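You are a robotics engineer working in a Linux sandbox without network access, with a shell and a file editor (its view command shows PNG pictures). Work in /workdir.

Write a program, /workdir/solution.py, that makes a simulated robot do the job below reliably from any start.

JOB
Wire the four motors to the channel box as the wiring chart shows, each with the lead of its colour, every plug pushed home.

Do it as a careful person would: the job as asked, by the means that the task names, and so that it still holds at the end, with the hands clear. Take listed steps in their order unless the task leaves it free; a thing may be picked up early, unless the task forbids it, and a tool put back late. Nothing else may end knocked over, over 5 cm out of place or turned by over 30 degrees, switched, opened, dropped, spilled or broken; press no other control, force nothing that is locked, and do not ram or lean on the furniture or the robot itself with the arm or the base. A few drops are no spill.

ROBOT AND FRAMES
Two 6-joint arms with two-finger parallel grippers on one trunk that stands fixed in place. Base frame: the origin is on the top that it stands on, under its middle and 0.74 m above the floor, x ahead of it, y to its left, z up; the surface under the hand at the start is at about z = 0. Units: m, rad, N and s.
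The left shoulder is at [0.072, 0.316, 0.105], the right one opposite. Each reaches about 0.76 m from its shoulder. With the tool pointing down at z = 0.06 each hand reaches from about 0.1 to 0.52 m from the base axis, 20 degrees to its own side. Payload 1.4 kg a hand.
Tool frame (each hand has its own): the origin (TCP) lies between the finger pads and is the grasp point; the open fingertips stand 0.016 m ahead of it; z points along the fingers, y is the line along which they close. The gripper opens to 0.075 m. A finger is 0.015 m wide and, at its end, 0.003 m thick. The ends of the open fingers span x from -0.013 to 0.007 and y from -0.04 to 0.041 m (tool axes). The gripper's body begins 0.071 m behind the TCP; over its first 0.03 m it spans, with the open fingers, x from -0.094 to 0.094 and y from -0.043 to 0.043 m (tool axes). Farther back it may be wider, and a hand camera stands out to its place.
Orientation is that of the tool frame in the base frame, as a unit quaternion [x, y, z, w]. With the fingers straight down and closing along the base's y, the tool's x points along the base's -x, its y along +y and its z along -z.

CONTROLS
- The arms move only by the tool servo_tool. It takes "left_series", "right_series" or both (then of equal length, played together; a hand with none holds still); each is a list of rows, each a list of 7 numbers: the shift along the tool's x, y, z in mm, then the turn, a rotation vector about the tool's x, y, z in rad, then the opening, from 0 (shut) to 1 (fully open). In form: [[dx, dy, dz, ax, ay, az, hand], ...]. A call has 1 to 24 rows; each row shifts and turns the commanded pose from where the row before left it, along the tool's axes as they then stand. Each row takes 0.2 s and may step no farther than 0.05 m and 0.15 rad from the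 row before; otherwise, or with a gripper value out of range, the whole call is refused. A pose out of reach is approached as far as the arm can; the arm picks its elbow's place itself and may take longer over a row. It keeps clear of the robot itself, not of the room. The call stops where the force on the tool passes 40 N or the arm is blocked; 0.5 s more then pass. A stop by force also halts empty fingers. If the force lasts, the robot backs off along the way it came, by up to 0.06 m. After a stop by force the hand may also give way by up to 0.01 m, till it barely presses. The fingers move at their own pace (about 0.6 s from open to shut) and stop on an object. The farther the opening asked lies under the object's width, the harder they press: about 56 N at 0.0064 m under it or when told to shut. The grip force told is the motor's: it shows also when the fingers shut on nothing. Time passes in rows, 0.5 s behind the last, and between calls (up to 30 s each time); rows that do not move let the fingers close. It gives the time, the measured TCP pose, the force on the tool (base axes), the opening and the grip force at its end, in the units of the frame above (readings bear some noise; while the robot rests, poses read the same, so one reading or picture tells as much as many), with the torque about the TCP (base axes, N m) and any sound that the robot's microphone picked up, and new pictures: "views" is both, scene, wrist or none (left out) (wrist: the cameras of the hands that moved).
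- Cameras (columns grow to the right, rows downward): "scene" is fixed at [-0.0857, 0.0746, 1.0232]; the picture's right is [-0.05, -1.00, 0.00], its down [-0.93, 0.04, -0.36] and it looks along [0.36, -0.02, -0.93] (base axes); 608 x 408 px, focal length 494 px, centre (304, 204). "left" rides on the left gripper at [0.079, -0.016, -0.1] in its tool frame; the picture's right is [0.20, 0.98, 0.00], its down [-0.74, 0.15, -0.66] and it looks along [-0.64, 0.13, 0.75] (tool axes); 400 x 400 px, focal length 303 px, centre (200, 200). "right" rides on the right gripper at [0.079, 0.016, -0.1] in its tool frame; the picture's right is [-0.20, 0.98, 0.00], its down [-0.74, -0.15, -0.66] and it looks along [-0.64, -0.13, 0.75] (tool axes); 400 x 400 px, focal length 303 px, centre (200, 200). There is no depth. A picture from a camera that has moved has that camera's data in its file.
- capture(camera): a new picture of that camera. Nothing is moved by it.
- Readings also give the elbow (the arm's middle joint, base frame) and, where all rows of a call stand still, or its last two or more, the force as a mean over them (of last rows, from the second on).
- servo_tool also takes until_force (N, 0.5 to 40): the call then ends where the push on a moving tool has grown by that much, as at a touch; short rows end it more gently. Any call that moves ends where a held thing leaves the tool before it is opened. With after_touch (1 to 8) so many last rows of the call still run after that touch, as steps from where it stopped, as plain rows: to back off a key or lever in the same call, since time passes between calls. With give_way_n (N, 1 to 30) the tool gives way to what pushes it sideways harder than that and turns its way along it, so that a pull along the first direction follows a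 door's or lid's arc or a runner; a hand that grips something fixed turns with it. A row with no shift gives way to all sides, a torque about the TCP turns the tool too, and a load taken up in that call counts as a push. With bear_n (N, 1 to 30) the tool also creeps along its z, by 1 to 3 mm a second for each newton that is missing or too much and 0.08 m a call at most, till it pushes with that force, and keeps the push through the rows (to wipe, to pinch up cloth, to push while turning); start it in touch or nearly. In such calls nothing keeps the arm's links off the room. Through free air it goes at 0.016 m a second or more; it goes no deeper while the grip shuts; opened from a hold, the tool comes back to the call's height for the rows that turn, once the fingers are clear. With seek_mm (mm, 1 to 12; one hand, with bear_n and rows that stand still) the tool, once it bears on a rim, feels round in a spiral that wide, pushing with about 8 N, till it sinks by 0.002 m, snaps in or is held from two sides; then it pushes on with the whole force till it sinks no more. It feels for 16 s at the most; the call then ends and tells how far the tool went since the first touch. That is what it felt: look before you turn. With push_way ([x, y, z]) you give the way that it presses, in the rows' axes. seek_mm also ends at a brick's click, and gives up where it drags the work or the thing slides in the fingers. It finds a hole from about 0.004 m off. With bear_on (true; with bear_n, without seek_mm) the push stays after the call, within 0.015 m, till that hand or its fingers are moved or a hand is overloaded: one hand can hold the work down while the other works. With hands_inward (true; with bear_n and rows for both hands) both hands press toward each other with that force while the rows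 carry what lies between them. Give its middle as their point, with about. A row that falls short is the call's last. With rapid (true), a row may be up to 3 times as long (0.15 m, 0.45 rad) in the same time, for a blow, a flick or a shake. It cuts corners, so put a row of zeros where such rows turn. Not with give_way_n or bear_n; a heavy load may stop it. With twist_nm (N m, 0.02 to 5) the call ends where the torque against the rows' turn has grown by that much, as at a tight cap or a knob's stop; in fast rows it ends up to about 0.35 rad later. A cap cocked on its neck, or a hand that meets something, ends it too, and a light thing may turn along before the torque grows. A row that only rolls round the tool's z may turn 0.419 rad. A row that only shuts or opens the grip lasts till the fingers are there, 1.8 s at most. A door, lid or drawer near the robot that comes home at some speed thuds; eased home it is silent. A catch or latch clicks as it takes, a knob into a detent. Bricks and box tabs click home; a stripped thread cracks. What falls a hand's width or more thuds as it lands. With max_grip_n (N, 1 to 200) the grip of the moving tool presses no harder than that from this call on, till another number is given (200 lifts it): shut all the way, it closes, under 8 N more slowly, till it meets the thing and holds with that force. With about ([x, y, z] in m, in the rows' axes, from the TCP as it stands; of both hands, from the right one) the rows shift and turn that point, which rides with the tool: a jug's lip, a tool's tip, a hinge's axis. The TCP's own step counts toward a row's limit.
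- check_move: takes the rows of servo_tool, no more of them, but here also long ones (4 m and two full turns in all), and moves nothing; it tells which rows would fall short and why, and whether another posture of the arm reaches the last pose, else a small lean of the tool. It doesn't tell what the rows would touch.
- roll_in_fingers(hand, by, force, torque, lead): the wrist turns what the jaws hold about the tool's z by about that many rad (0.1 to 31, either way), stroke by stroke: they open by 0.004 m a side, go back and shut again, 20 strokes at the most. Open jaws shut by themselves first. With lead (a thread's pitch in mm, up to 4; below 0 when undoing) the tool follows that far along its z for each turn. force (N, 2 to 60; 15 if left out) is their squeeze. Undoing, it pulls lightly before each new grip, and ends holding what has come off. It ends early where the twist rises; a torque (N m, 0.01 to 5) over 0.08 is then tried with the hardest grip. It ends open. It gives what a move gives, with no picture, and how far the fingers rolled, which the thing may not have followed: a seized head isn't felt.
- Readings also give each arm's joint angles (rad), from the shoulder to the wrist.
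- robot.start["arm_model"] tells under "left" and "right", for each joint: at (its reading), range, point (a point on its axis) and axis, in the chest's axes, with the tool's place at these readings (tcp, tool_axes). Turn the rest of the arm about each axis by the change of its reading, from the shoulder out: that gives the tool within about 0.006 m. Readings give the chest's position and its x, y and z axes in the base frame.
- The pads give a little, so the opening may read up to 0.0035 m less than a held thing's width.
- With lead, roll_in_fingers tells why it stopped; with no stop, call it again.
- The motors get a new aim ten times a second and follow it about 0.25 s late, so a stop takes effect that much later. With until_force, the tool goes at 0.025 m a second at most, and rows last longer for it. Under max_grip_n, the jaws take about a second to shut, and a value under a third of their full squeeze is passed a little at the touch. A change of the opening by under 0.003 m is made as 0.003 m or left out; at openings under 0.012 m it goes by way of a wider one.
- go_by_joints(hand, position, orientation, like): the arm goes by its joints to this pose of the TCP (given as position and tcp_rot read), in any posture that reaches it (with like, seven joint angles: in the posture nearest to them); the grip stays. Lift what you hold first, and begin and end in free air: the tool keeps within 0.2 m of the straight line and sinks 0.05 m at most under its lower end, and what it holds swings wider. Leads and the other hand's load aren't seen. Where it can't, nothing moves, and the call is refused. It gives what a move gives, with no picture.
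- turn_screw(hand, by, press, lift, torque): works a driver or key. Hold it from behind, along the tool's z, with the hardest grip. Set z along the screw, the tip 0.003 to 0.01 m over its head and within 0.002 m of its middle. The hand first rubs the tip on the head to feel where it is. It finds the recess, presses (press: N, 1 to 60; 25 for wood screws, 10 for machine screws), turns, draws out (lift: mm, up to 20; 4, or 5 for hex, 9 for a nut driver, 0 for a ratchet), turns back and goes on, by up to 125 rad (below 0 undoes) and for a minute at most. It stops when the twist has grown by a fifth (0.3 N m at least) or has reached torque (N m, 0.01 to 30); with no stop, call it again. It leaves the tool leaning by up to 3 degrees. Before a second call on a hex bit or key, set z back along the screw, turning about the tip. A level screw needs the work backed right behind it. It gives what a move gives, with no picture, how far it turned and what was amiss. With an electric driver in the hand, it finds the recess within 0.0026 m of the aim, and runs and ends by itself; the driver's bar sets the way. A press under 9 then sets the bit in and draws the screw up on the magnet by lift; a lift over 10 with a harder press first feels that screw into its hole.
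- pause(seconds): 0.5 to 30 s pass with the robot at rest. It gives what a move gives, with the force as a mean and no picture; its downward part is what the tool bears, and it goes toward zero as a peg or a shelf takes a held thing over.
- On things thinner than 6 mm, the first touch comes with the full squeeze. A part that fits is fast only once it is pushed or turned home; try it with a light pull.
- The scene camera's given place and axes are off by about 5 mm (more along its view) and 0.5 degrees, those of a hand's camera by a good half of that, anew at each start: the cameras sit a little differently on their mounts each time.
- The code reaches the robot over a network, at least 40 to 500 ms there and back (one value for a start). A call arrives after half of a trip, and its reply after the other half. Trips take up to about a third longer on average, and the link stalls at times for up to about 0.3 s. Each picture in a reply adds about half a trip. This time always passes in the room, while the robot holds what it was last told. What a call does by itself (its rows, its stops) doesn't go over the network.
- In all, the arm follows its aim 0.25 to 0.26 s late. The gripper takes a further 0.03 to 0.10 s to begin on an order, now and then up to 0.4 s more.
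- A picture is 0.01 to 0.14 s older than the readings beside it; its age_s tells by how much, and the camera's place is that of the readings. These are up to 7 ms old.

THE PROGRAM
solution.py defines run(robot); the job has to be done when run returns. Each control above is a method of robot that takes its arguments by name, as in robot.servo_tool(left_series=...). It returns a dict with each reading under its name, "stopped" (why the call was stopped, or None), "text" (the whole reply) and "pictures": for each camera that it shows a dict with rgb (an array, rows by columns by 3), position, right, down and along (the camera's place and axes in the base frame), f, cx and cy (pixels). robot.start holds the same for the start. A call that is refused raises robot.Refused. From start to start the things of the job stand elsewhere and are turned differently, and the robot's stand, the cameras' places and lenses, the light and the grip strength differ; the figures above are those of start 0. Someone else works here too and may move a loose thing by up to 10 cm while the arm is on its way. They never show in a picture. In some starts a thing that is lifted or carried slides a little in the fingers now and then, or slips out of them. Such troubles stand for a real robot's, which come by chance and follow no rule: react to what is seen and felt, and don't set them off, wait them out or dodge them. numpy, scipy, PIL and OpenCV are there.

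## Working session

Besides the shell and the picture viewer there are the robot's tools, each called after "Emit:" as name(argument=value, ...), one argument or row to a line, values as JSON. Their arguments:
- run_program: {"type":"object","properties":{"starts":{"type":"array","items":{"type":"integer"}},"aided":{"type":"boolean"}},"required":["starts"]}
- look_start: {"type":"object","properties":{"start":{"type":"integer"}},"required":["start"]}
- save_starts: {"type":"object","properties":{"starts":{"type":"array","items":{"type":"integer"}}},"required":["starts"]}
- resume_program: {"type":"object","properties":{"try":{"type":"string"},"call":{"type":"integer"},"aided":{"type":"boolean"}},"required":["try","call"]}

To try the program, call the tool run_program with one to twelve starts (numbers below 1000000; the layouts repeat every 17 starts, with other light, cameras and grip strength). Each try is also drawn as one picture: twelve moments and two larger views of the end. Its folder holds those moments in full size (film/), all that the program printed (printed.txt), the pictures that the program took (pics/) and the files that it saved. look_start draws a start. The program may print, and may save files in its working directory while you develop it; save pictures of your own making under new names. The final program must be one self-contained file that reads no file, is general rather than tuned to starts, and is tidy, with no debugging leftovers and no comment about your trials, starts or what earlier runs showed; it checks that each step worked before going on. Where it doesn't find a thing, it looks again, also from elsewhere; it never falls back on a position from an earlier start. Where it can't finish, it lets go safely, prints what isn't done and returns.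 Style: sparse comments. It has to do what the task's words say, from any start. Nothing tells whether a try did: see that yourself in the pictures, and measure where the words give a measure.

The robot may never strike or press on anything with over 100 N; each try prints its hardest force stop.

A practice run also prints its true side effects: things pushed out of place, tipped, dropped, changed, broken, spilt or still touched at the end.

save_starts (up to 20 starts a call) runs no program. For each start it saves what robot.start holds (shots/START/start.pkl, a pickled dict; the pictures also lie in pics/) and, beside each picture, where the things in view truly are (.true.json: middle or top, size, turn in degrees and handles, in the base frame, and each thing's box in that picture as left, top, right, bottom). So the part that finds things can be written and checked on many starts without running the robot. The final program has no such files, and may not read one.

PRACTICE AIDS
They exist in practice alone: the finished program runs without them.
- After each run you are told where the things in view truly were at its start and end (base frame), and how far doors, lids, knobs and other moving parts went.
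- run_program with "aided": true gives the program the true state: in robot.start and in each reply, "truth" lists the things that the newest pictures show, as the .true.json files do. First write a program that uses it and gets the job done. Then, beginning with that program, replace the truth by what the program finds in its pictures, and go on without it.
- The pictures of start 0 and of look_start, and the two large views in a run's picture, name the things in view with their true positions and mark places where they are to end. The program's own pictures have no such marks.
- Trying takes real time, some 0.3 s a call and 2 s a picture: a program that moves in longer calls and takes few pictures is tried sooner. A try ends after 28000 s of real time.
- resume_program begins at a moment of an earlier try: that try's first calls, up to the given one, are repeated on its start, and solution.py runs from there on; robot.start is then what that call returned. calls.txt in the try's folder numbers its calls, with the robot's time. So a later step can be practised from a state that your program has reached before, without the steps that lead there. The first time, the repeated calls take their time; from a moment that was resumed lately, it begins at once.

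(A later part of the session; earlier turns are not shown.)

Emit:
run_program(
  starts=[102,103,104,105,106,107,108,109,110,111,112,113],
  aided=false,
)

```text
start 102: the program ran to its end; ended at 1395 s after 841 calls; force stops 1, the hardest at 40 N; side effects: none; picture: runs/042_start102/film.png
truly, at the start (base frame, m): blue lead middle [0.21, 0.286, 0.01]; blue plug middle [0.198, 0.395, 0.006], turned 18.0 degrees; blue plug middle [0.238, 0.394, 0.006], turned 6.0 degrees; red lead middle [0.278, -0.017, 0.006]; red plug middle [0.26, 0.091, 0.006], turned 23.0 degrees; red plug middle [0.3, 0.091, 0.006], turned 6.0 degrees; green lead middle [0.315, 0.312, 0.01]; green plug middle [0.275, 0.413, 0.006], turned 34.0 degrees; green plug middle [0.314, 0.423, 0.006], turned 21.0 degrees; black lead middle [0.267, -0.091, 0.009]; black plug middle [0.239, 0.016, 0.006], turned 26.0 degrees; black plug middle [0.279, 0.018, 0.006], turned 12.0 degrees; teal club t-shirt middle [0.319, -0.431, 0.032], its own corners (two of the hem, then the upper outer ends) [[0.315, -0.352, 0.001], [0.323, -0.424, 0.001], [0.221, -0.48, 0.001], [0.396, -0.376, 0.001]], the middle of its top edge [0.297, -0.515, 0.005], 20% lying open; motor test rig middle [0.441, 0.091, 0.045], turned -91.0 degrees; wiring chart middle [0.601, 0.108, 0.133], turned -90.0 degrees
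truly, at the end (base frame, m): blue lead middle [0.28, 0.192, 0.015]; blue plug middle [0.388, 0.222, 0.028], turned -91.0 degrees; blue plug middle [0.387, 0.152, 0.028], turned 39.0 degrees; red lead middle [0.291, 0.002, 0.014]; red plug middle [0.386, 0.112, 0.028], turned -4.0 degrees; red plug middle [0.381, -0.113, 0.028], turned 82.0 degrees; green lead middle [0.294, 0.186, 0.016]; green plug middle [0.39, 0.297, 0.028], turned -91.0 degrees; green plug middle [0.385, 0.072, 0.028], turned 78.0 degrees; black lead middle [0.277, -0.013, 0.019]; black plug middle [0.384, 0.032, 0.028], turned 22.0 degrees; black plug middle [0.383, -0.038, 0.028], turned 61.0 degrees; teal club t-shirt middle [0.319, -0.431, 0.032], its own corners (two of the hem, then the upper outer ends) [[0.315, -0.352, 0.001], [0.323, -0.424, 0.001], [0.221, -0.48, 0.001], [0.396, -0.376, 0.001]], the middle of its top edge [0.297, -0.515, 0.005], 20% lying open; motor test rig middle [0.441, 0.091, 0.045], turned -91.0 degrees
Setback: the fingers could not be set around the black plug.
Setback: the fingers could not be set around the black plug.
Setback: the arm was stopped.
Setback: the fingers could not be set around the black plug.
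All eight plugs are home.

start 103: the program ran to its end; ended at 736 s after 549 calls; force stops 0; side effects: none; picture: runs/042_start103/film.png
truly, at the start (base frame, m): blue lead middle [0.217, 0.251, 0.01]; blue plug middle [0.201, 0.36, 0.006], turned 20.0 degrees; blue plug middle [0.241, 0.36, 0.006], turned 8.0 degrees; red lead middle [0.289, -0.161, 0.01]; red plug middle [0.256, -0.057, 0.006], turned 29.0 degrees; red plug middle [0.296, -0.05, 0.006], turned 17.0 degrees; green lead middle [0.282, 0.194, 0.01]; green plug middle [0.269, 0.303, 0.006], turned 19.0 degrees; green plug middle [0.309, 0.302, 0.006], turned 6.0 degrees; black lead middle [0.181, -0.068, 0.01]; black plug middle [0.188, 0.041, 0.006], turned 8.0 degrees; black plug middle [0.227, 0.033, 0.006], turned -4.0 degrees; teal club t-shirt middle [0.319, -0.481, 0.032], its own corners (two of the hem, then the upper outer ends) [[0.315, -0.402, 0.001], [0.323, -0.474, 0.001], [0.221, -0.53, 0.001], [0.396, -0.426, 0.001]], the middle of its top edge [0.297, -0.565, 0.005], 20% lying open; motor test rig middle [0.445, 0.05, 0.045], turned -90.0 degrees; wiring chart middle [0.603, 0.094, 0.133], turned -90.0 degrees
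truly, at the end (base frame, m): blue lead middle [0.283, 0.146, 0.015]; blue plug middle [0.39, 0.18, 0.028], turned -90.0 degrees; blue plug middle [0.39, 0.11, 0.028], turned 83.0 degrees; red lead middle [0.297, -0.042, 0.014]; red plug middle [0.39, 0.07, 0.028], turned -90.0 degrees; red plug middle [0.39, -0.155, 0.028], turned 89.0 degrees; green lead middle [0.296, 0.142, 0.016]; green plug middle [0.39, 0.255, 0.028], turned -90.0 degrees; green plug middle [0.39, 0.03, 0.028], turned -97.0 degrees; black lead middle [0.283, -0.045, 0.014]; black plug middle [0.39, -0.01, 0.028], turned -90.0 degrees; black plug middle [0.39, -0.08, 0.028], turned 0.0 degrees; teal club t-shirt middle [0.319, -0.481, 0.032], its own corners (two of the hem, then the upper outer ends) [[0.315, -0.402, 0.001], [0.323, -0.474, 0.001], [0.221, -0.53, 0.001], [0.396, -0.426, 0.001]], the middle of its top edge [0.297, -0.565, 0.005], 20% lying open; motor test rig middle [0.446, 0.05, 0.045], turned -90.0 degrees
All eight plugs are home.

start 104: the program ran to its end; ended at 1009 s after 629 calls; force stops 0; side effects: none; picture: runs/042_start104/film.png
truly, at the start (base frame, m): blue lead middle [0.205, 0.268, 0.01]; blue plug middle [0.196, 0.378, 0.006], turned 17.0 degrees; blue plug middle [0.236, 0.375, 0.006], turned 4.0 degrees; red lead middle [0.275, -0.039, 0.01]; red plug middle [0.259, 0.07, 0.006], turned 20.0 degrees; red plug middle [0.299, 0.07, 0.006], turned 8.0 degrees; green lead middle [0.313, 0.263, 0.01]; green plug middle [0.287, 0.369, 0.006], turned 25.0 degrees; green plug middle [0.327, 0.373, 0.006], turned 13.0 degrees; black lead middle [0.226, -0.112, 0.01]; black plug middle [0.194, -0.007, 0.006], turned 29.0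 degrees; black plug middle [0.233, -0.001, 0.006], turned 16.0 degrees; teal club t-shirt middle [0.319, -0.431, 0.032], its own corners (two of the hem, then the upper outer ends) [[0.315, -0.352, 0.001], [0.323, -0.424, 0.001], [0.221, -0.48, 0.001], [0.396, -0.376, 0.001]], the middle of its top edge [0.297, -0.515, 0.005], 20% lying open; motor test rig middle [0.437, 0.104, 0.045], turned -91.0 degrees; wiring chart middle [0.606, 0.058, 0.133], turned -89.0 degrees
truly, at the end (base frame, m): blue lead middle [0.276, 0.203, 0.014]; blue plug middle [0.383, 0.235, 0.028], turned -91.0 degrees; blue plug middle [0.382, 0.165, 0.028], turned -13.0 degrees; red lead middle [0.287, 0.013, 0.014]; red plug middle [0.382, 0.125, 0.028], turned -74.0 degrees; red plug middle [0.378, -0.1, 0.028], turned -84.0 degrees; green lead middle [0.289, 0.199, 0.015]; green plug middle [0.384, 0.31, 0.028], turned -90.0 degrees; green plug middle [0.381, 0.085, 0.028], turned 55.0 degrees; black lead middle [0.274, 0.015, 0.028]; black plug middle [0.379, -0.025, 0.028], turned 54.0 degrees; black plug middle [0.381, 0.045, 0.028], turned 89.0 degrees; teal club t-shirt middle [0.319, -0.431, 0.032], its own corners (two of the hem, then the upper outer ends) [[0.315, -0.352, 0.001], [0.323, -0.424, 0.001], [0.221, -0.48, 0.001], [0.396, -0.376, 0.001]], the middle of its top edge [0.297, -0.515, 0.005], 20% lying open; motor test rig middle [0.437, 0.104, 0.045], turned -91.0 degrees; wiring chart middle [0.606, 0.058, 0.133], turned -89.0 degrees
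Setback: the fingers did not close on the red plug.
All eight plugs are home.

start 105: the program ran to its end; ended at 910 s after 652 calls; force stops 0; side effects: none; picture: runs/042_start105/film.png
truly, at the start (base frame, m): blue lead middle [0.217, 0.401, 0.01]; blue plug middle [0.202, 0.51, 0.006], turned 20.0 degrees; blue plug middle [0.241, 0.51, 0.006], turned 8.0 degrees; red lead middle [0.275, 0.061, 0.01]; red plug middle [0.259, 0.17, 0.006], turned 20.0 degrees; red plug middle [0.299, 0.17, 0.006], turned 8.0 degrees; green lead middle [0.318, 0.347, 0.01]; green plug middle [0.294, 0.453, 0.006], turned 25.0 degrees; green plug middle [0.333, 0.457, 0.006], turned 13.0 degrees; black lead middle [0.196, -0.028, 0.01]; black plug middle [0.18, 0.08, 0.006], turned 20.0 degrees; black plug middle [0.22, 0.08, 0.006], turned 8.0 degrees; teal club t-shirt middle [0.319, -0.331, 0.032], its own corners (two of the hem, then the upper outer ends) [[0.315, -0.252, 0.001], [0.323, -0.324, 0.001], [0.221, -0.38, 0.001], [0.396, -0.276, 0.001]], the middle of its top edge [0.297, -0.415, 0.005], 20% lying open; motor test rig middle [0.445, 0.2, 0.045], turned -90.0 degrees; wiring chart middle [0.6, 0.2, 0.133], turned -90.0 degrees
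truly, at the end (base frame, m): blue lead middle [0.283, 0.295, 0.015]; blue plug middle [0.39, 0.33, 0.028], turned -90.0 degrees; blue plug middle [0.39, 0.26, 0.028], turned 78.0 degrees; red lead middle [0.297, 0.108, 0.014]; red plug middle [0.39, 0.22, 0.028], turned -89.0 degrees; red plug middle [0.39, -0.005, 0.028], turned 83.0 degrees; green lead middle [0.297, 0.292, 0.016]; green plug middle [0.39, 0.405, 0.028], turned -90.0 degrees; green plug middle [0.39, 0.18, 0.028], turned -86.0 degrees; black lead middle [0.283, 0.104, 0.014]; black plug middle [0.39, 0.14, 0.028], turned -90.0 degrees; black plug middle [0.39, 0.07, 0.028], turned -20.0 degrees; teal club t-shirt middle [0.319, -0.331, 0.032], its own corners (two of the hem, then the upper outer ends) [[0.315, -0.252, 0.001], [0.323, -0.324, 0.001], [0.221, -0.38, 0.001], [0.396, -0.276, 0.001]], the middle of its top edge [0.297, -0.415, 0.005], 20% lying open; motor test rig middle [0.446, 0.2, 0.045], turned -90.0 degrees; wiring chart middle [0.6, 0.2, 0.133], turned -90.0 degrees
All eight plugs are home.

start 106: the program ran to its end; ended at 896 s after 603 calls; force stops 0; side effects: none; picture: runs/042_start106/film.png
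truly, at the start (base frame, m): blue lead middle [0.217, 0.401, 0.01]; blue plug middle [0.202, 0.51, 0.006], turned 20.0 degrees; blue plug middle [0.241, 0.51, 0.006], turned 8.0 degrees; red lead middle [0.32, 0.003, 0.006]; red plug middle [0.248, 0.086, 0.008], turned 34.0 degrees; red plug middle [0.279, 0.105, 0.006], turned -21.0 degrees; green lead middle [0.294, 0.376, 0.01]; black lead middle [0.285, 0.076, 0.005]; black plug middle [0.245, 0.179, 0.006], turned -76.0 degrees; black plug middle [0.284, 0.187, 0.006], turned -9.0 degrees; teal club t-shirt middle [0.319, -0.331, 0.032], its own corners (two of the hem, then the upper outer ends) [[0.315, -0.252, 0.001], [0.323, -0.324, 0.001], [0.221, -0.38, 0.001], [0.396, -0.276, 0.001]], the middle of its top edge [0.297, -0.415, 0.005], 20% lying open; motor test rig middle [0.445, 0.2, 0.045], turned -90.0 degrees; wiring chart middle [0.6, 0.2, 0.133], turned -90.0 degrees
truly, at the end (base frame, m): blue lead middle [0.284, 0.299, 0.015]; blue plug middle [0.392, 0.33, 0.028], turned -90.0 degrees; blue plug middle [0.391, 0.26, 0.028], turned 57.0 degrees; red lead middle [0.299, 0.111, 0.015]; red plug middle [0.391, 0.22, 0.028], turned -89.0 degrees; red plug middle [0.39, -0.005, 0.028], turned -100.0 degrees; green lead middle [0.299, 0.294, 0.014]; green plug middle [0.391, 0.18, 0.028], turned 84.0 degrees; green plug middle [0.392, 0.405, 0.028], turned 90.0 degrees; black lead middle [0.284, 0.097, 0.013]; black plug middle [0.391, 0.14, 0.028], turned 87.0 degrees; black plug middle [0.39, 0.07, 0.028], turned -19.0 degrees; teal club t-shirt middle [0.319, -0.331, 0.032], its own corners (two of the hem, then the upper outer ends) [[0.315, -0.252, 0.001], [0.323, -0.324, 0.001], [0.221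, -0.38, 0.001], [0.396, -0.276, 0.001]], the middle of its top edge [0.297, -0.415, 0.005], 20% lying open; motor test rig middle [0.447, 0.2, 0.045], turned -90.0 degrees; wiring chart middle [0.6, 0.2, 0.133], turned -90.0 degrees
All eight plugs are home.

start 107: the program ran to its end; ended at 1051 s after 601 calls; force stops 0; side effects: none; picture: runs/042_start107/film.png
truly, at the start (base frame, m): blue lead middle [0.159, 0.289, 0.01]; blue plug middle [0.148, 0.398, 0.006], turned 18.0 degrees; red lead middle [0.228, -0.039, 0.005]; red plug middle [0.209, 0.07, 0.006], turned 20.0 degrees; red plug middle [0.249, 0.07, 0.006], turned 9.0 degrees; green lead middle [0.283, 0.279, 0.01]; black lead middle [0.199, -0.123, 0.009]; black plug middle [0.136, -0.033, 0.006], turned 46.0 degrees; black plug middle [0.173, -0.016, 0.006], turned 50.0 degrees; motor test rig middle [0.388, 0.134, 0.045], turned -89.0 degrees; wiring chart middle [0.55, 0.142, 0.133], turned -90.0 degrees; teal club t-shirt middle [0.269, -0.431, 0.032], its own corners (two of the hem, then the upper outer ends) [[0.265, -0.352, 0.001], [0.273, -0.424, 0.001], [0.171, -0.48, 0.001], [0.346, -0.376, 0.001]], the middle of its top edge [0.247, -0.515, 0.005], 20% lying open
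truly, at the end (base frame, m): blue lead middle [0.224, 0.227, 0.015]; blue plug middle [0.331, 0.263, 0.028], turned -89.0 degrees; blue plug middle [0.332, 0.193, 0.028], turned 22.0 degrees; red lead middle [0.241, 0.039, 0.013]; red plug middle [0.332, 0.153, 0.028], turned -24.0 degrees; red plug middle [0.335, -0.072, 0.028], turned 86.0 degrees; green lead middle [0.238, 0.223, 0.016]; green plug middle [0.33, 0.338, 0.028], turned -89.0 degrees; green plug middle [0.333, 0.113, 0.028], turned 85.0 degrees; black lead middle [0.227, 0.031, 0.024]; black plug middle [0.334, 0.003, 0.028], turned -89.0 degrees; black plug middle [0.333, 0.073, 0.028], turned -99.0 degrees; teal club t-shirt middle [0.269, -0.431, 0.032], its own corners (two of the hem, then the upper outer ends) [[0.265, -0.352, 0.001], [0.273, -0.424, 0.001], [0.171, -0.48, 0.001], [0.346, -0.376, 0.001]], the middle of its top edge [0.247, -0.515, 0.005], 20% lying open; motor test rig middle [0.388, 0.134, 0.045], turned -89.0 degrees; wiring chart middle [0.55, 0.142, 0.133], turned -90.0 degrees
Setback: the black plug is not where it was.
All eight plugs are home.

start 108: the program ran to its end; ended at 791 s after 555 calls; force stops 0; side effects: none; picture: runs/042_start108/film.png
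truly, at the start (base frame, m): blue lead middle [0.172, 0.254, 0.01]; blue plug middle [0.209, 0.358, 0.006], turned -8.0 degrees; blue plug middle [0.244, 0.339, 0.006], turned -18.0 degrees; red lead middle [0.275, -0.039, 0.01]; red plug middle [0.259, 0.07, 0.006], turned 20.0 degrees; red plug middle [0.299, 0.07, 0.006], turned 8.0 degrees; green lead middle [0.299, 0.308, 0.01]; green plug middle [0.271, 0.414, 0.006], turned 27.0 degrees; green plug middle [0.31, 0.419, 0.006], turned 14.0 degrees; black lead middle [0.207, -0.031, 0.01]; black plug middle [0.184, 0.076, 0.006], turned 24.0 degrees; black plug middle [0.224, 0.079, 0.006], turned 12.0 degrees; teal club t-shirt middle [0.319, -0.431, 0.032], its own corners (two of the hem, then the upper outer ends) [[0.315, -0.352, 0.001], [0.323, -0.424, 0.001], [0.221, -0.48, 0.001], [0.396, -0.376, 0.001]], the middle of its top edge [0.297, -0.515, 0.005], 20% lying open; motor test rig middle [0.439, 0.133, 0.045], turned -91.0 degrees; wiring chart middle [0.6, 0.1, 0.133], turned -90.0 degrees
truly, at the end (base frame, m): blue lead middle [0.278, 0.231, 0.015]; blue plug middle [0.386, 0.264, 0.028], turned -91.0 degrees; blue plug middle [0.385, 0.194, 0.028], turned -69.0 degrees; red lead middle [0.288, 0.044, 0.014]; red plug middle [0.384, 0.154, 0.028], turned -91.0 degrees; red plug middle [0.378, -0.071, 0.028], turned 71.0 degrees; green lead middle [0.292, 0.227, 0.016]; green plug middle [0.388, 0.339, 0.028], turned -91.0 degrees; green plug middle [0.383, 0.114, 0.028], turned -85.0 degrees; black lead middle [0.28, 0.045, 0.022]; black plug middle [0.38, 0.004, 0.028], turned -91.0 degrees; black plug middle [0.382, 0.074, 0.028], turned 89.0 degrees; teal club t-shirt middle [0.319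, -0.431, 0.032], its own corners (two of the hem, then the upper outer ends) [[0.315, -0.352, 0.001], [0.323, -0.424, 0.001], [0.221, -0.48, 0.001], [0.396, -0.376, 0.001]], the middle of its top edge [0.297, -0.515, 0.005], 20% lying open; motor test rig middle [0.439, 0.133, 0.045], turned -91.0 degrees
All eight plugs are home.

start 109: the program ran to its end; ended at 1004 s after 605 calls; force stops 0; side effects: none; picture: runs/042_start109/film.png
truly, at the start (base frame, m): blue lead middle [0.226, 0.173, 0.01]; blue plug middle [0.197, 0.279, 0.006], turned 28.0 degrees; blue plug middle [0.236, 0.284, 0.006], turned 15.0 degrees; red lead middle [0.275, -0.139, 0.01]; red plug middle [0.259, -0.03, 0.006], turned 20.0 degrees; red plug middle [0.299, -0.03, 0.006], turned 8.0 degrees; green lead middle [0.304, 0.077, 0.01]; green plug middle [0.283, 0.184, 0.006], turned 23.0 degrees; green plug middle [0.322, 0.186, 0.006], turned 11.0 degrees; black lead middle [0.219, -0.145, 0.01]; black plug middle [0.183, -0.041, 0.006], turned 31.0 degrees; black plug middle [0.223, -0.034, 0.006], turned 18.0 degrees; teal club t-shirt middle [0.319, -0.531, 0.032], its own corners (two of the hem, then the upper outer ends) [[0.315, -0.452, 0.001], [0.323, -0.524, 0.001], [0.221, -0.58, 0.001], [0.396, -0.476, 0.001]], the middle of its top edge [0.297, -0.615, 0.005], 20% lying open; motor test rig middle [0.445, 0.0, 0.045], turned -90.0 degrees; wiring chart middle [0.6, 0.0, 0.133], turned -90.0 degrees
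truly, at the end (base frame, m): blue lead middle [0.283, 0.099, 0.013]; blue plug middle [0.39, 0.13, 0.028], turned -90.0 degrees; blue plug middle [0.39, 0.06, 0.028], turned -34.0 degrees; red lead middle [0.297, -0.092, 0.014]; red plug middle [0.39, 0.02, 0.028], turned -90.0 degrees; red plug middle [0.39, -0.205, 0.028], turned 81.0 degrees; green lead middle [0.296, 0.092, 0.019]; green plug middle [0.39, 0.205, 0.028], turned -90.0 degrees; green plug middle [0.39, -0.02, 0.028], turned -95.0 degrees; black lead middle [0.283, -0.094, 0.014]; black plug middle [0.39, -0.06, 0.028], turned -90.0 degrees; black plug middle [0.39, -0.13, 0.028], turned 49.0 degrees; teal club t-shirt middle [0.319, -0.531, 0.032], its own corners (two of the hem, then the upper outer ends) [[0.315, -0.452, 0.001], [0.323, -0.524, 0.001], [0.221, -0.58, 0.001], [0.396, -0.476, 0.001]], the middle of its top edge [0.297, -0.615, 0.005], 20% lying open; motor test rig middle [0.446, 0.0, 0.045], turned -90.0 degrees; wiring chart middle [0.6, 0.0, 0.133], turned -90.0 degrees
All eight plugs are home.

start 110: the program ran to its end; ended at 1101 s after 650 calls; force stops 0; side effects: none; picture: runs/042_start110/film.png
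truly, at the start (base frame, m): blue lead middle [0.217, 0.401, 0.01]; blue plug middle [0.202, 0.51, 0.006], turned 20.0 degrees; blue plug middle [0.241, 0.51, 0.006], turned 8.0 degrees; red lead middle [0.274, -0.007, 0.01]; red plug middle [0.254, 0.101, 0.006], turned 23.0 degrees; red plug middle [0.294, 0.102, 0.006], turned 10.0 degrees; green lead middle [0.331, 0.401, 0.01]; green plug middle [0.287, 0.501, 0.006], turned 36.0 degrees; green plug middle [0.325, 0.511, 0.006], turned 23.0 degrees; black lead middle [0.249, 0.081, 0.009]; black plug middle [0.198, 0.179, 0.006], turned 39.0 degrees; black plug middle [0.236, 0.191, 0.006], turned 26.0 degrees; teal club t-shirt middle [0.319, -0.331, 0.032], its own corners (two of the hem, then the upper outer ends) [[0.315, -0.252, 0.001], [0.323, -0.324, 0.001], [0.221, -0.38, 0.001], [0.396, -0.276, 0.001]], the middle of its top edge [0.297, -0.415, 0.005], 20% lying open
truly, at the end (base frame, m): blue lead middle [0.271, 0.321, 0.014]; blue plug middle [0.379, 0.356, 0.028], turned -90.0 degrees; blue plug middle [0.379, 0.286, 0.028], turned 43.0 degrees; red lead middle [0.286, 0.136, 0.017]; red plug middle [0.379, 0.246, 0.028], turned -149.0 degrees; red plug middle [0.379, 0.021, 0.028], turned -70.0 degrees; green lead middle [0.285, 0.319, 0.015]; green plug middle [0.379, 0.431, 0.028], turned -89.0 degrees; green plug middle [0.379, 0.206, 0.028], turned -82.0 degrees; black lead middle [0.273, 0.122, 0.014]; black plug middle [0.379, 0.166, 0.028], turned -90.0 degrees; black plug middle [0.379, 0.096, 0.028], turned 10.0 degrees; teal club t-shirt middle [0.319, -0.331, 0.032], its own corners (two of the hem, then the upper outer ends) [[0.315, -0.252, 0.001], [0.323, -0.324, 0.001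], [0.221, -0.38, 0.001], [0.396, -0.276, 0.001]], the middle of its top edge [0.297, -0.415, 0.005], 20% lying open; motor test rig middle [0.435, 0.226, 0.045], turned -90.0 degrees
All eight plugs are home.

start 111: the program ran to its end; ended at 1308 s after 745 calls; force stops 0; side effects: none; picture: runs/042_start111/film.png
truly, at the start (base frame, m): blue lead middle [0.219, 0.201, 0.009]; blue plug middle [0.202, 0.31, 0.006], turned 21.0 degrees; blue plug middle [0.242, 0.31, 0.006], turned 13.0 degrees; red lead middle [0.275, -0.139, 0.01]; red plug middle [0.259, -0.03, 0.006], turned 20.0 degrees; red plug middle [0.299, -0.03, 0.006], turned 8.0 degrees; green lead middle [0.253, 0.192, 0.004]; green plug middle [0.291, 0.296, 0.006], turned -59.0 degrees; green plug middle [0.326, 0.277, 0.006], turned -23.0 degrees; black lead middle [0.132, -0.113, 0.01]; black plug middle [0.181, -0.015, 0.006], turned -15.0 degrees; black plug middle [0.214, -0.038, 0.006], turned -28.0 degrees; teal club t-shirt middle [0.319, -0.531, 0.032], its own corners (two of the hem, then the upper outer ends) [[0.315, -0.452, 0.001], [0.323, -0.524, 0.001], [0.221, -0.58, 0.001], [0.396, -0.476, 0.001]], the middle of its top edge [0.297, -0.615, 0.005], 20% lying open; motor test rig middle [0.441, 0.038, 0.045], turned -90.0 degrees; wiring chart middle [0.605, -0.021, 0.133], turned -90.0 degrees
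truly, at the end (base frame, m): blue lead middle [0.277, 0.129, 0.02]; blue plug middle [0.384, 0.168, 0.028], turned 167.0 degrees; blue plug middle [0.385, 0.098, 0.028], turned 32.0 degrees; red lead middle [0.293, -0.055, 0.013]; red plug middle [0.385, 0.057, 0.028], turned -89.0 degrees; red plug middle [0.386, -0.167, 0.028], turned 86.0 degrees; green lead middle [0.292, 0.128, 0.014]; green plug middle [0.384, 0.242, 0.028], turned -76.0 degrees; green plug middle [0.385, 0.018, 0.028], turned 84.0 degrees; black lead middle [0.279, -0.058, 0.013]; black plug middle [0.386, -0.023, 0.028], turned -89.0 degrees; black plug middle [0.386, -0.093, 0.028], turned -62.0 degrees; teal club t-shirt middle [0.319, -0.531, 0.032], its own corners (two of the hem, then the upper outer ends) [[0.315, -0.452, 0.001], [0.323, -0.524, 0.001], [0.221, -0.58, 0.001], [0.396, -0.476, 0.001]], the middle of its top edge [0.297, -0.615, 0.005], 20% lying open; motor test rig middle [0.441, 0.038, 0.045], turned -90.0 degrees; wiring chart middle [0.605, -0.021, 0.133], turned -90.0 degrees
Setback: the arm was stopped.
Setback: the fingers did not close on the blue plug.
Setback: the blue plug lies out of this hand's reach.
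Setback: the blue plug lies out of this hand's reach.
All eight plugs are home.

start 112: the program ran to its end; ended at 918 s after 586 calls; force stops 0; side effects: none; picture: runs/042_start112/film.png
truly, at the start (base frame, m): blue lead middle [0.225, 0.346, 0.01]; blue plug middle [0.236, 0.457, 0.006], turned 15.0 degrees; red lead middle [0.273, 0.012, 0.01]; red plug middle [0.259, 0.12, 0.006], turned 19.0 degrees; red plug middle [0.299, 0.12, 0.006], turned 9.0 degrees; green lead middle [0.308, 0.296, 0.01]; green plug middle [0.296, 0.405, 0.006], turned 18.0 degrees; green plug middle [0.336, 0.403, 0.006], turned 5.0 degrees; black lead middle [0.269, -0.068, 0.01]; black plug middle [0.238, 0.038, 0.006], turned 29.0 degrees; black plug middle [0.278, 0.043, 0.006], turned 0.0 degrees; motor test rig middle [0.439, 0.174, 0.045], turned -91.0 degrees; teal club t-shirt middle [0.319, -0.381, 0.032], its own corners (two of the hem, then the upper outer ends) [[0.315, -0.302, 0.001], [0.323, -0.374, 0.001], [0.221, -0.43, 0.001], [0.396, -0.326, 0.001]], the middle of its top edge [0.297, -0.465, 0.005], 20% lying open; wiring chart middle [0.608, 0.184, 0.133], turned -87.0 degrees
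truly, at the end (base frame, m): blue lead middle [0.278, 0.273, 0.015]; blue plug middle [0.386, 0.305, 0.028], turned -91.0 degrees; blue plug middle [0.385, 0.235, 0.028], turned 19.0 degrees; red lead middle [0.29, 0.085, 0.014]; red plug middle [0.384, 0.195, 0.028], turned -90.0 degrees; red plug middle [0.381, -0.03, 0.028], turned -81.0 degrees; green lead middle [0.292, 0.269, 0.016]; green plug middle [0.387, 0.38, 0.028], turned -90.0 degrees; green plug middle [0.384, 0.155, 0.028], turned 83.0 degrees; black lead middle [0.276, 0.078, 0.015]; black plug middle [0.383, 0.115, 0.028], turned -91.0 degrees; black plug middle [0.382, 0.045, 0.028], turned -104.0 degrees; teal club t-shirt middle [0.319, -0.381, 0.032], its own corners (two of the hem, then the upper outer ends) [[0.315, -0.302, 0.001], [0.323, -0.374, 0.001], [0.221, -0.43, 0.001], [0.396, -0.326, 0.001]], the middle of its top edge [0.297, -0.465, 0.005], 20% lying open; motor test rig middle [0.44, 0.174, 0.045], turned -91.0 degrees; wiring chart middle [0.608, 0.184, 0.133], turned -87.0 degrees
All eight plugs are home.

start 113: the program ran to its end; ended at 725 s after 529 calls; force stops 0; side effects: none; picture: runs/042_start113/film.png
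truly, at the start (base frame, m): blue lead middle [0.217, 0.351, 0.01]; blue plug middle [0.201, 0.46, 0.006], turned 20.0 degrees; blue plug middle [0.241, 0.46, 0.006], turned 8.0 degrees; red lead middle [0.286, -0.038, 0.01]; red plug middle [0.261, 0.069, 0.006], turned 25.0 degrees; red plug middle [0.3, 0.072, 0.006], turned 13.0 degrees; green lead middle [0.281, 0.36, 0.01]; green plug middle [0.284, 0.47, 0.006], turned 10.0 degrees; green plug middle [0.324, 0.463, 0.006], turned -2.0 degrees; black lead middle [0.207, -0.015, 0.01]; black plug middle [0.188, 0.093, 0.006], turned 22.0 degrees; black plug middle [0.228, 0.094, 0.006], turned 9.0 degrees; teal club t-shirt middle [0.319, -0.381, 0.032], its own corners (two of the hem, then the upper outer ends) [[0.315, -0.302, 0.001], [0.323, -0.374, 0.001], [0.221, -0.43, 0.001], [0.396, -0.326, 0.001]], the middle of its top edge [0.297, -0.465, 0.005], 20% lying open; motor test rig middle [0.434, 0.134, 0.045], turned -91.0 degrees
truly, at the end (base frame, m): blue lead middle [0.274, 0.233, 0.015]; blue plug middle [0.382, 0.265, 0.028], turned -91.0 degrees; blue plug middle [0.38, 0.195, 0.028], turned 128.0 degrees; red lead middle [0.286, 0.036, 0.018]; red plug middle [0.379, 0.155, 0.028], turned -92.0 degrees; red plug middle [0.374, -0.07, 0.028], turned 87.0 degrees; green lead middle [0.288, 0.229, 0.017]; green plug middle [0.383, 0.34, 0.028], turned -91.0 degrees; green plug middle [0.378, 0.115, 0.028], turned -89.0 degrees; black lead middle [0.27, 0.045, 0.014]; black plug middle [0.377, 0.075, 0.028], turned -91.0 degrees; black plug middle [0.376, 0.005, 0.028], turned 29.0 degrees; teal club t-shirt middle [0.319, -0.381, 0.032], its own corners (two of the hem, then the upper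 outer ends) [[0.315, -0.302, 0.001], [0.323, -0.374, 0.001], [0.221, -0.43, 0.001], [0.396, -0.326, 0.001]], the middle of its top edge [0.297, -0.465, 0.005], 20% lying open; motor test rig middle [0.435, 0.134, 0.045], turned -91.0 degrees; wiring chart middle [0.595, 0.232, 0.133], turned -90.0 degrees
All eight plugs are home.
```

View /workdir/runs/042_start102/film.png

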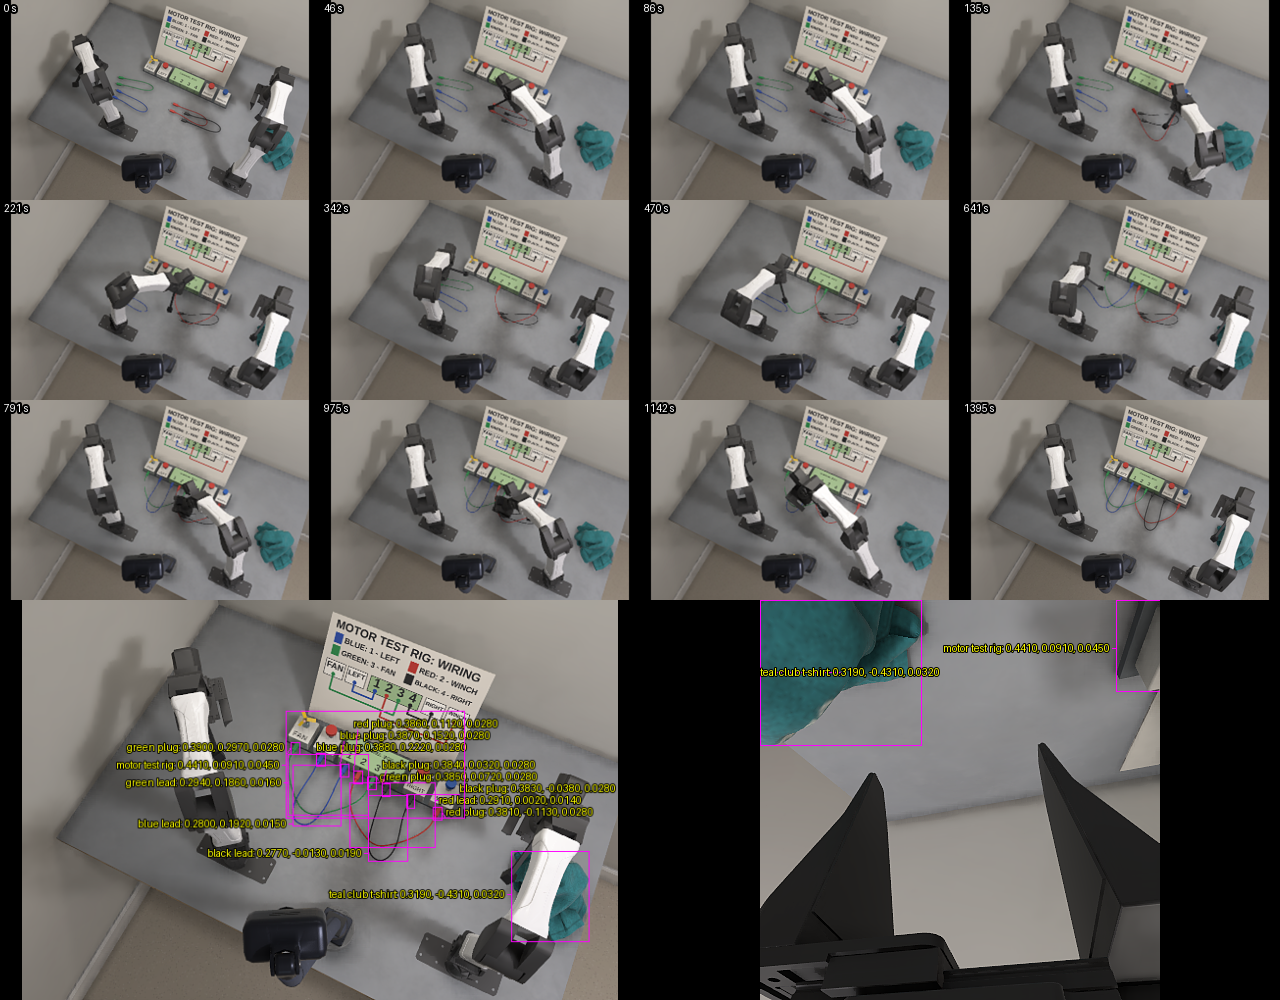

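```bash
cd /workdir; head -5 runs/042_start102/calls.txt | cut -c1-250; grep -n -i -B2 -A2 "stop\|reach" runs/042_start102/calls.txt | cut -c1-220 | head -30; echo; grep -n -i -B2 -A2 "stop\|reach" runs/042_start111/calls.txt | cut -c1-220 | head -30; ls runs/042_start111
```

```text
1 3.2 s servo_tool
2 4.1 s go_by_joints
3 6.4 s servo_tool
4 7.3 s go_by_joints
5 7.4 s capture

calls.txt
film
film.png
pics
printed.txt
solution.py
```

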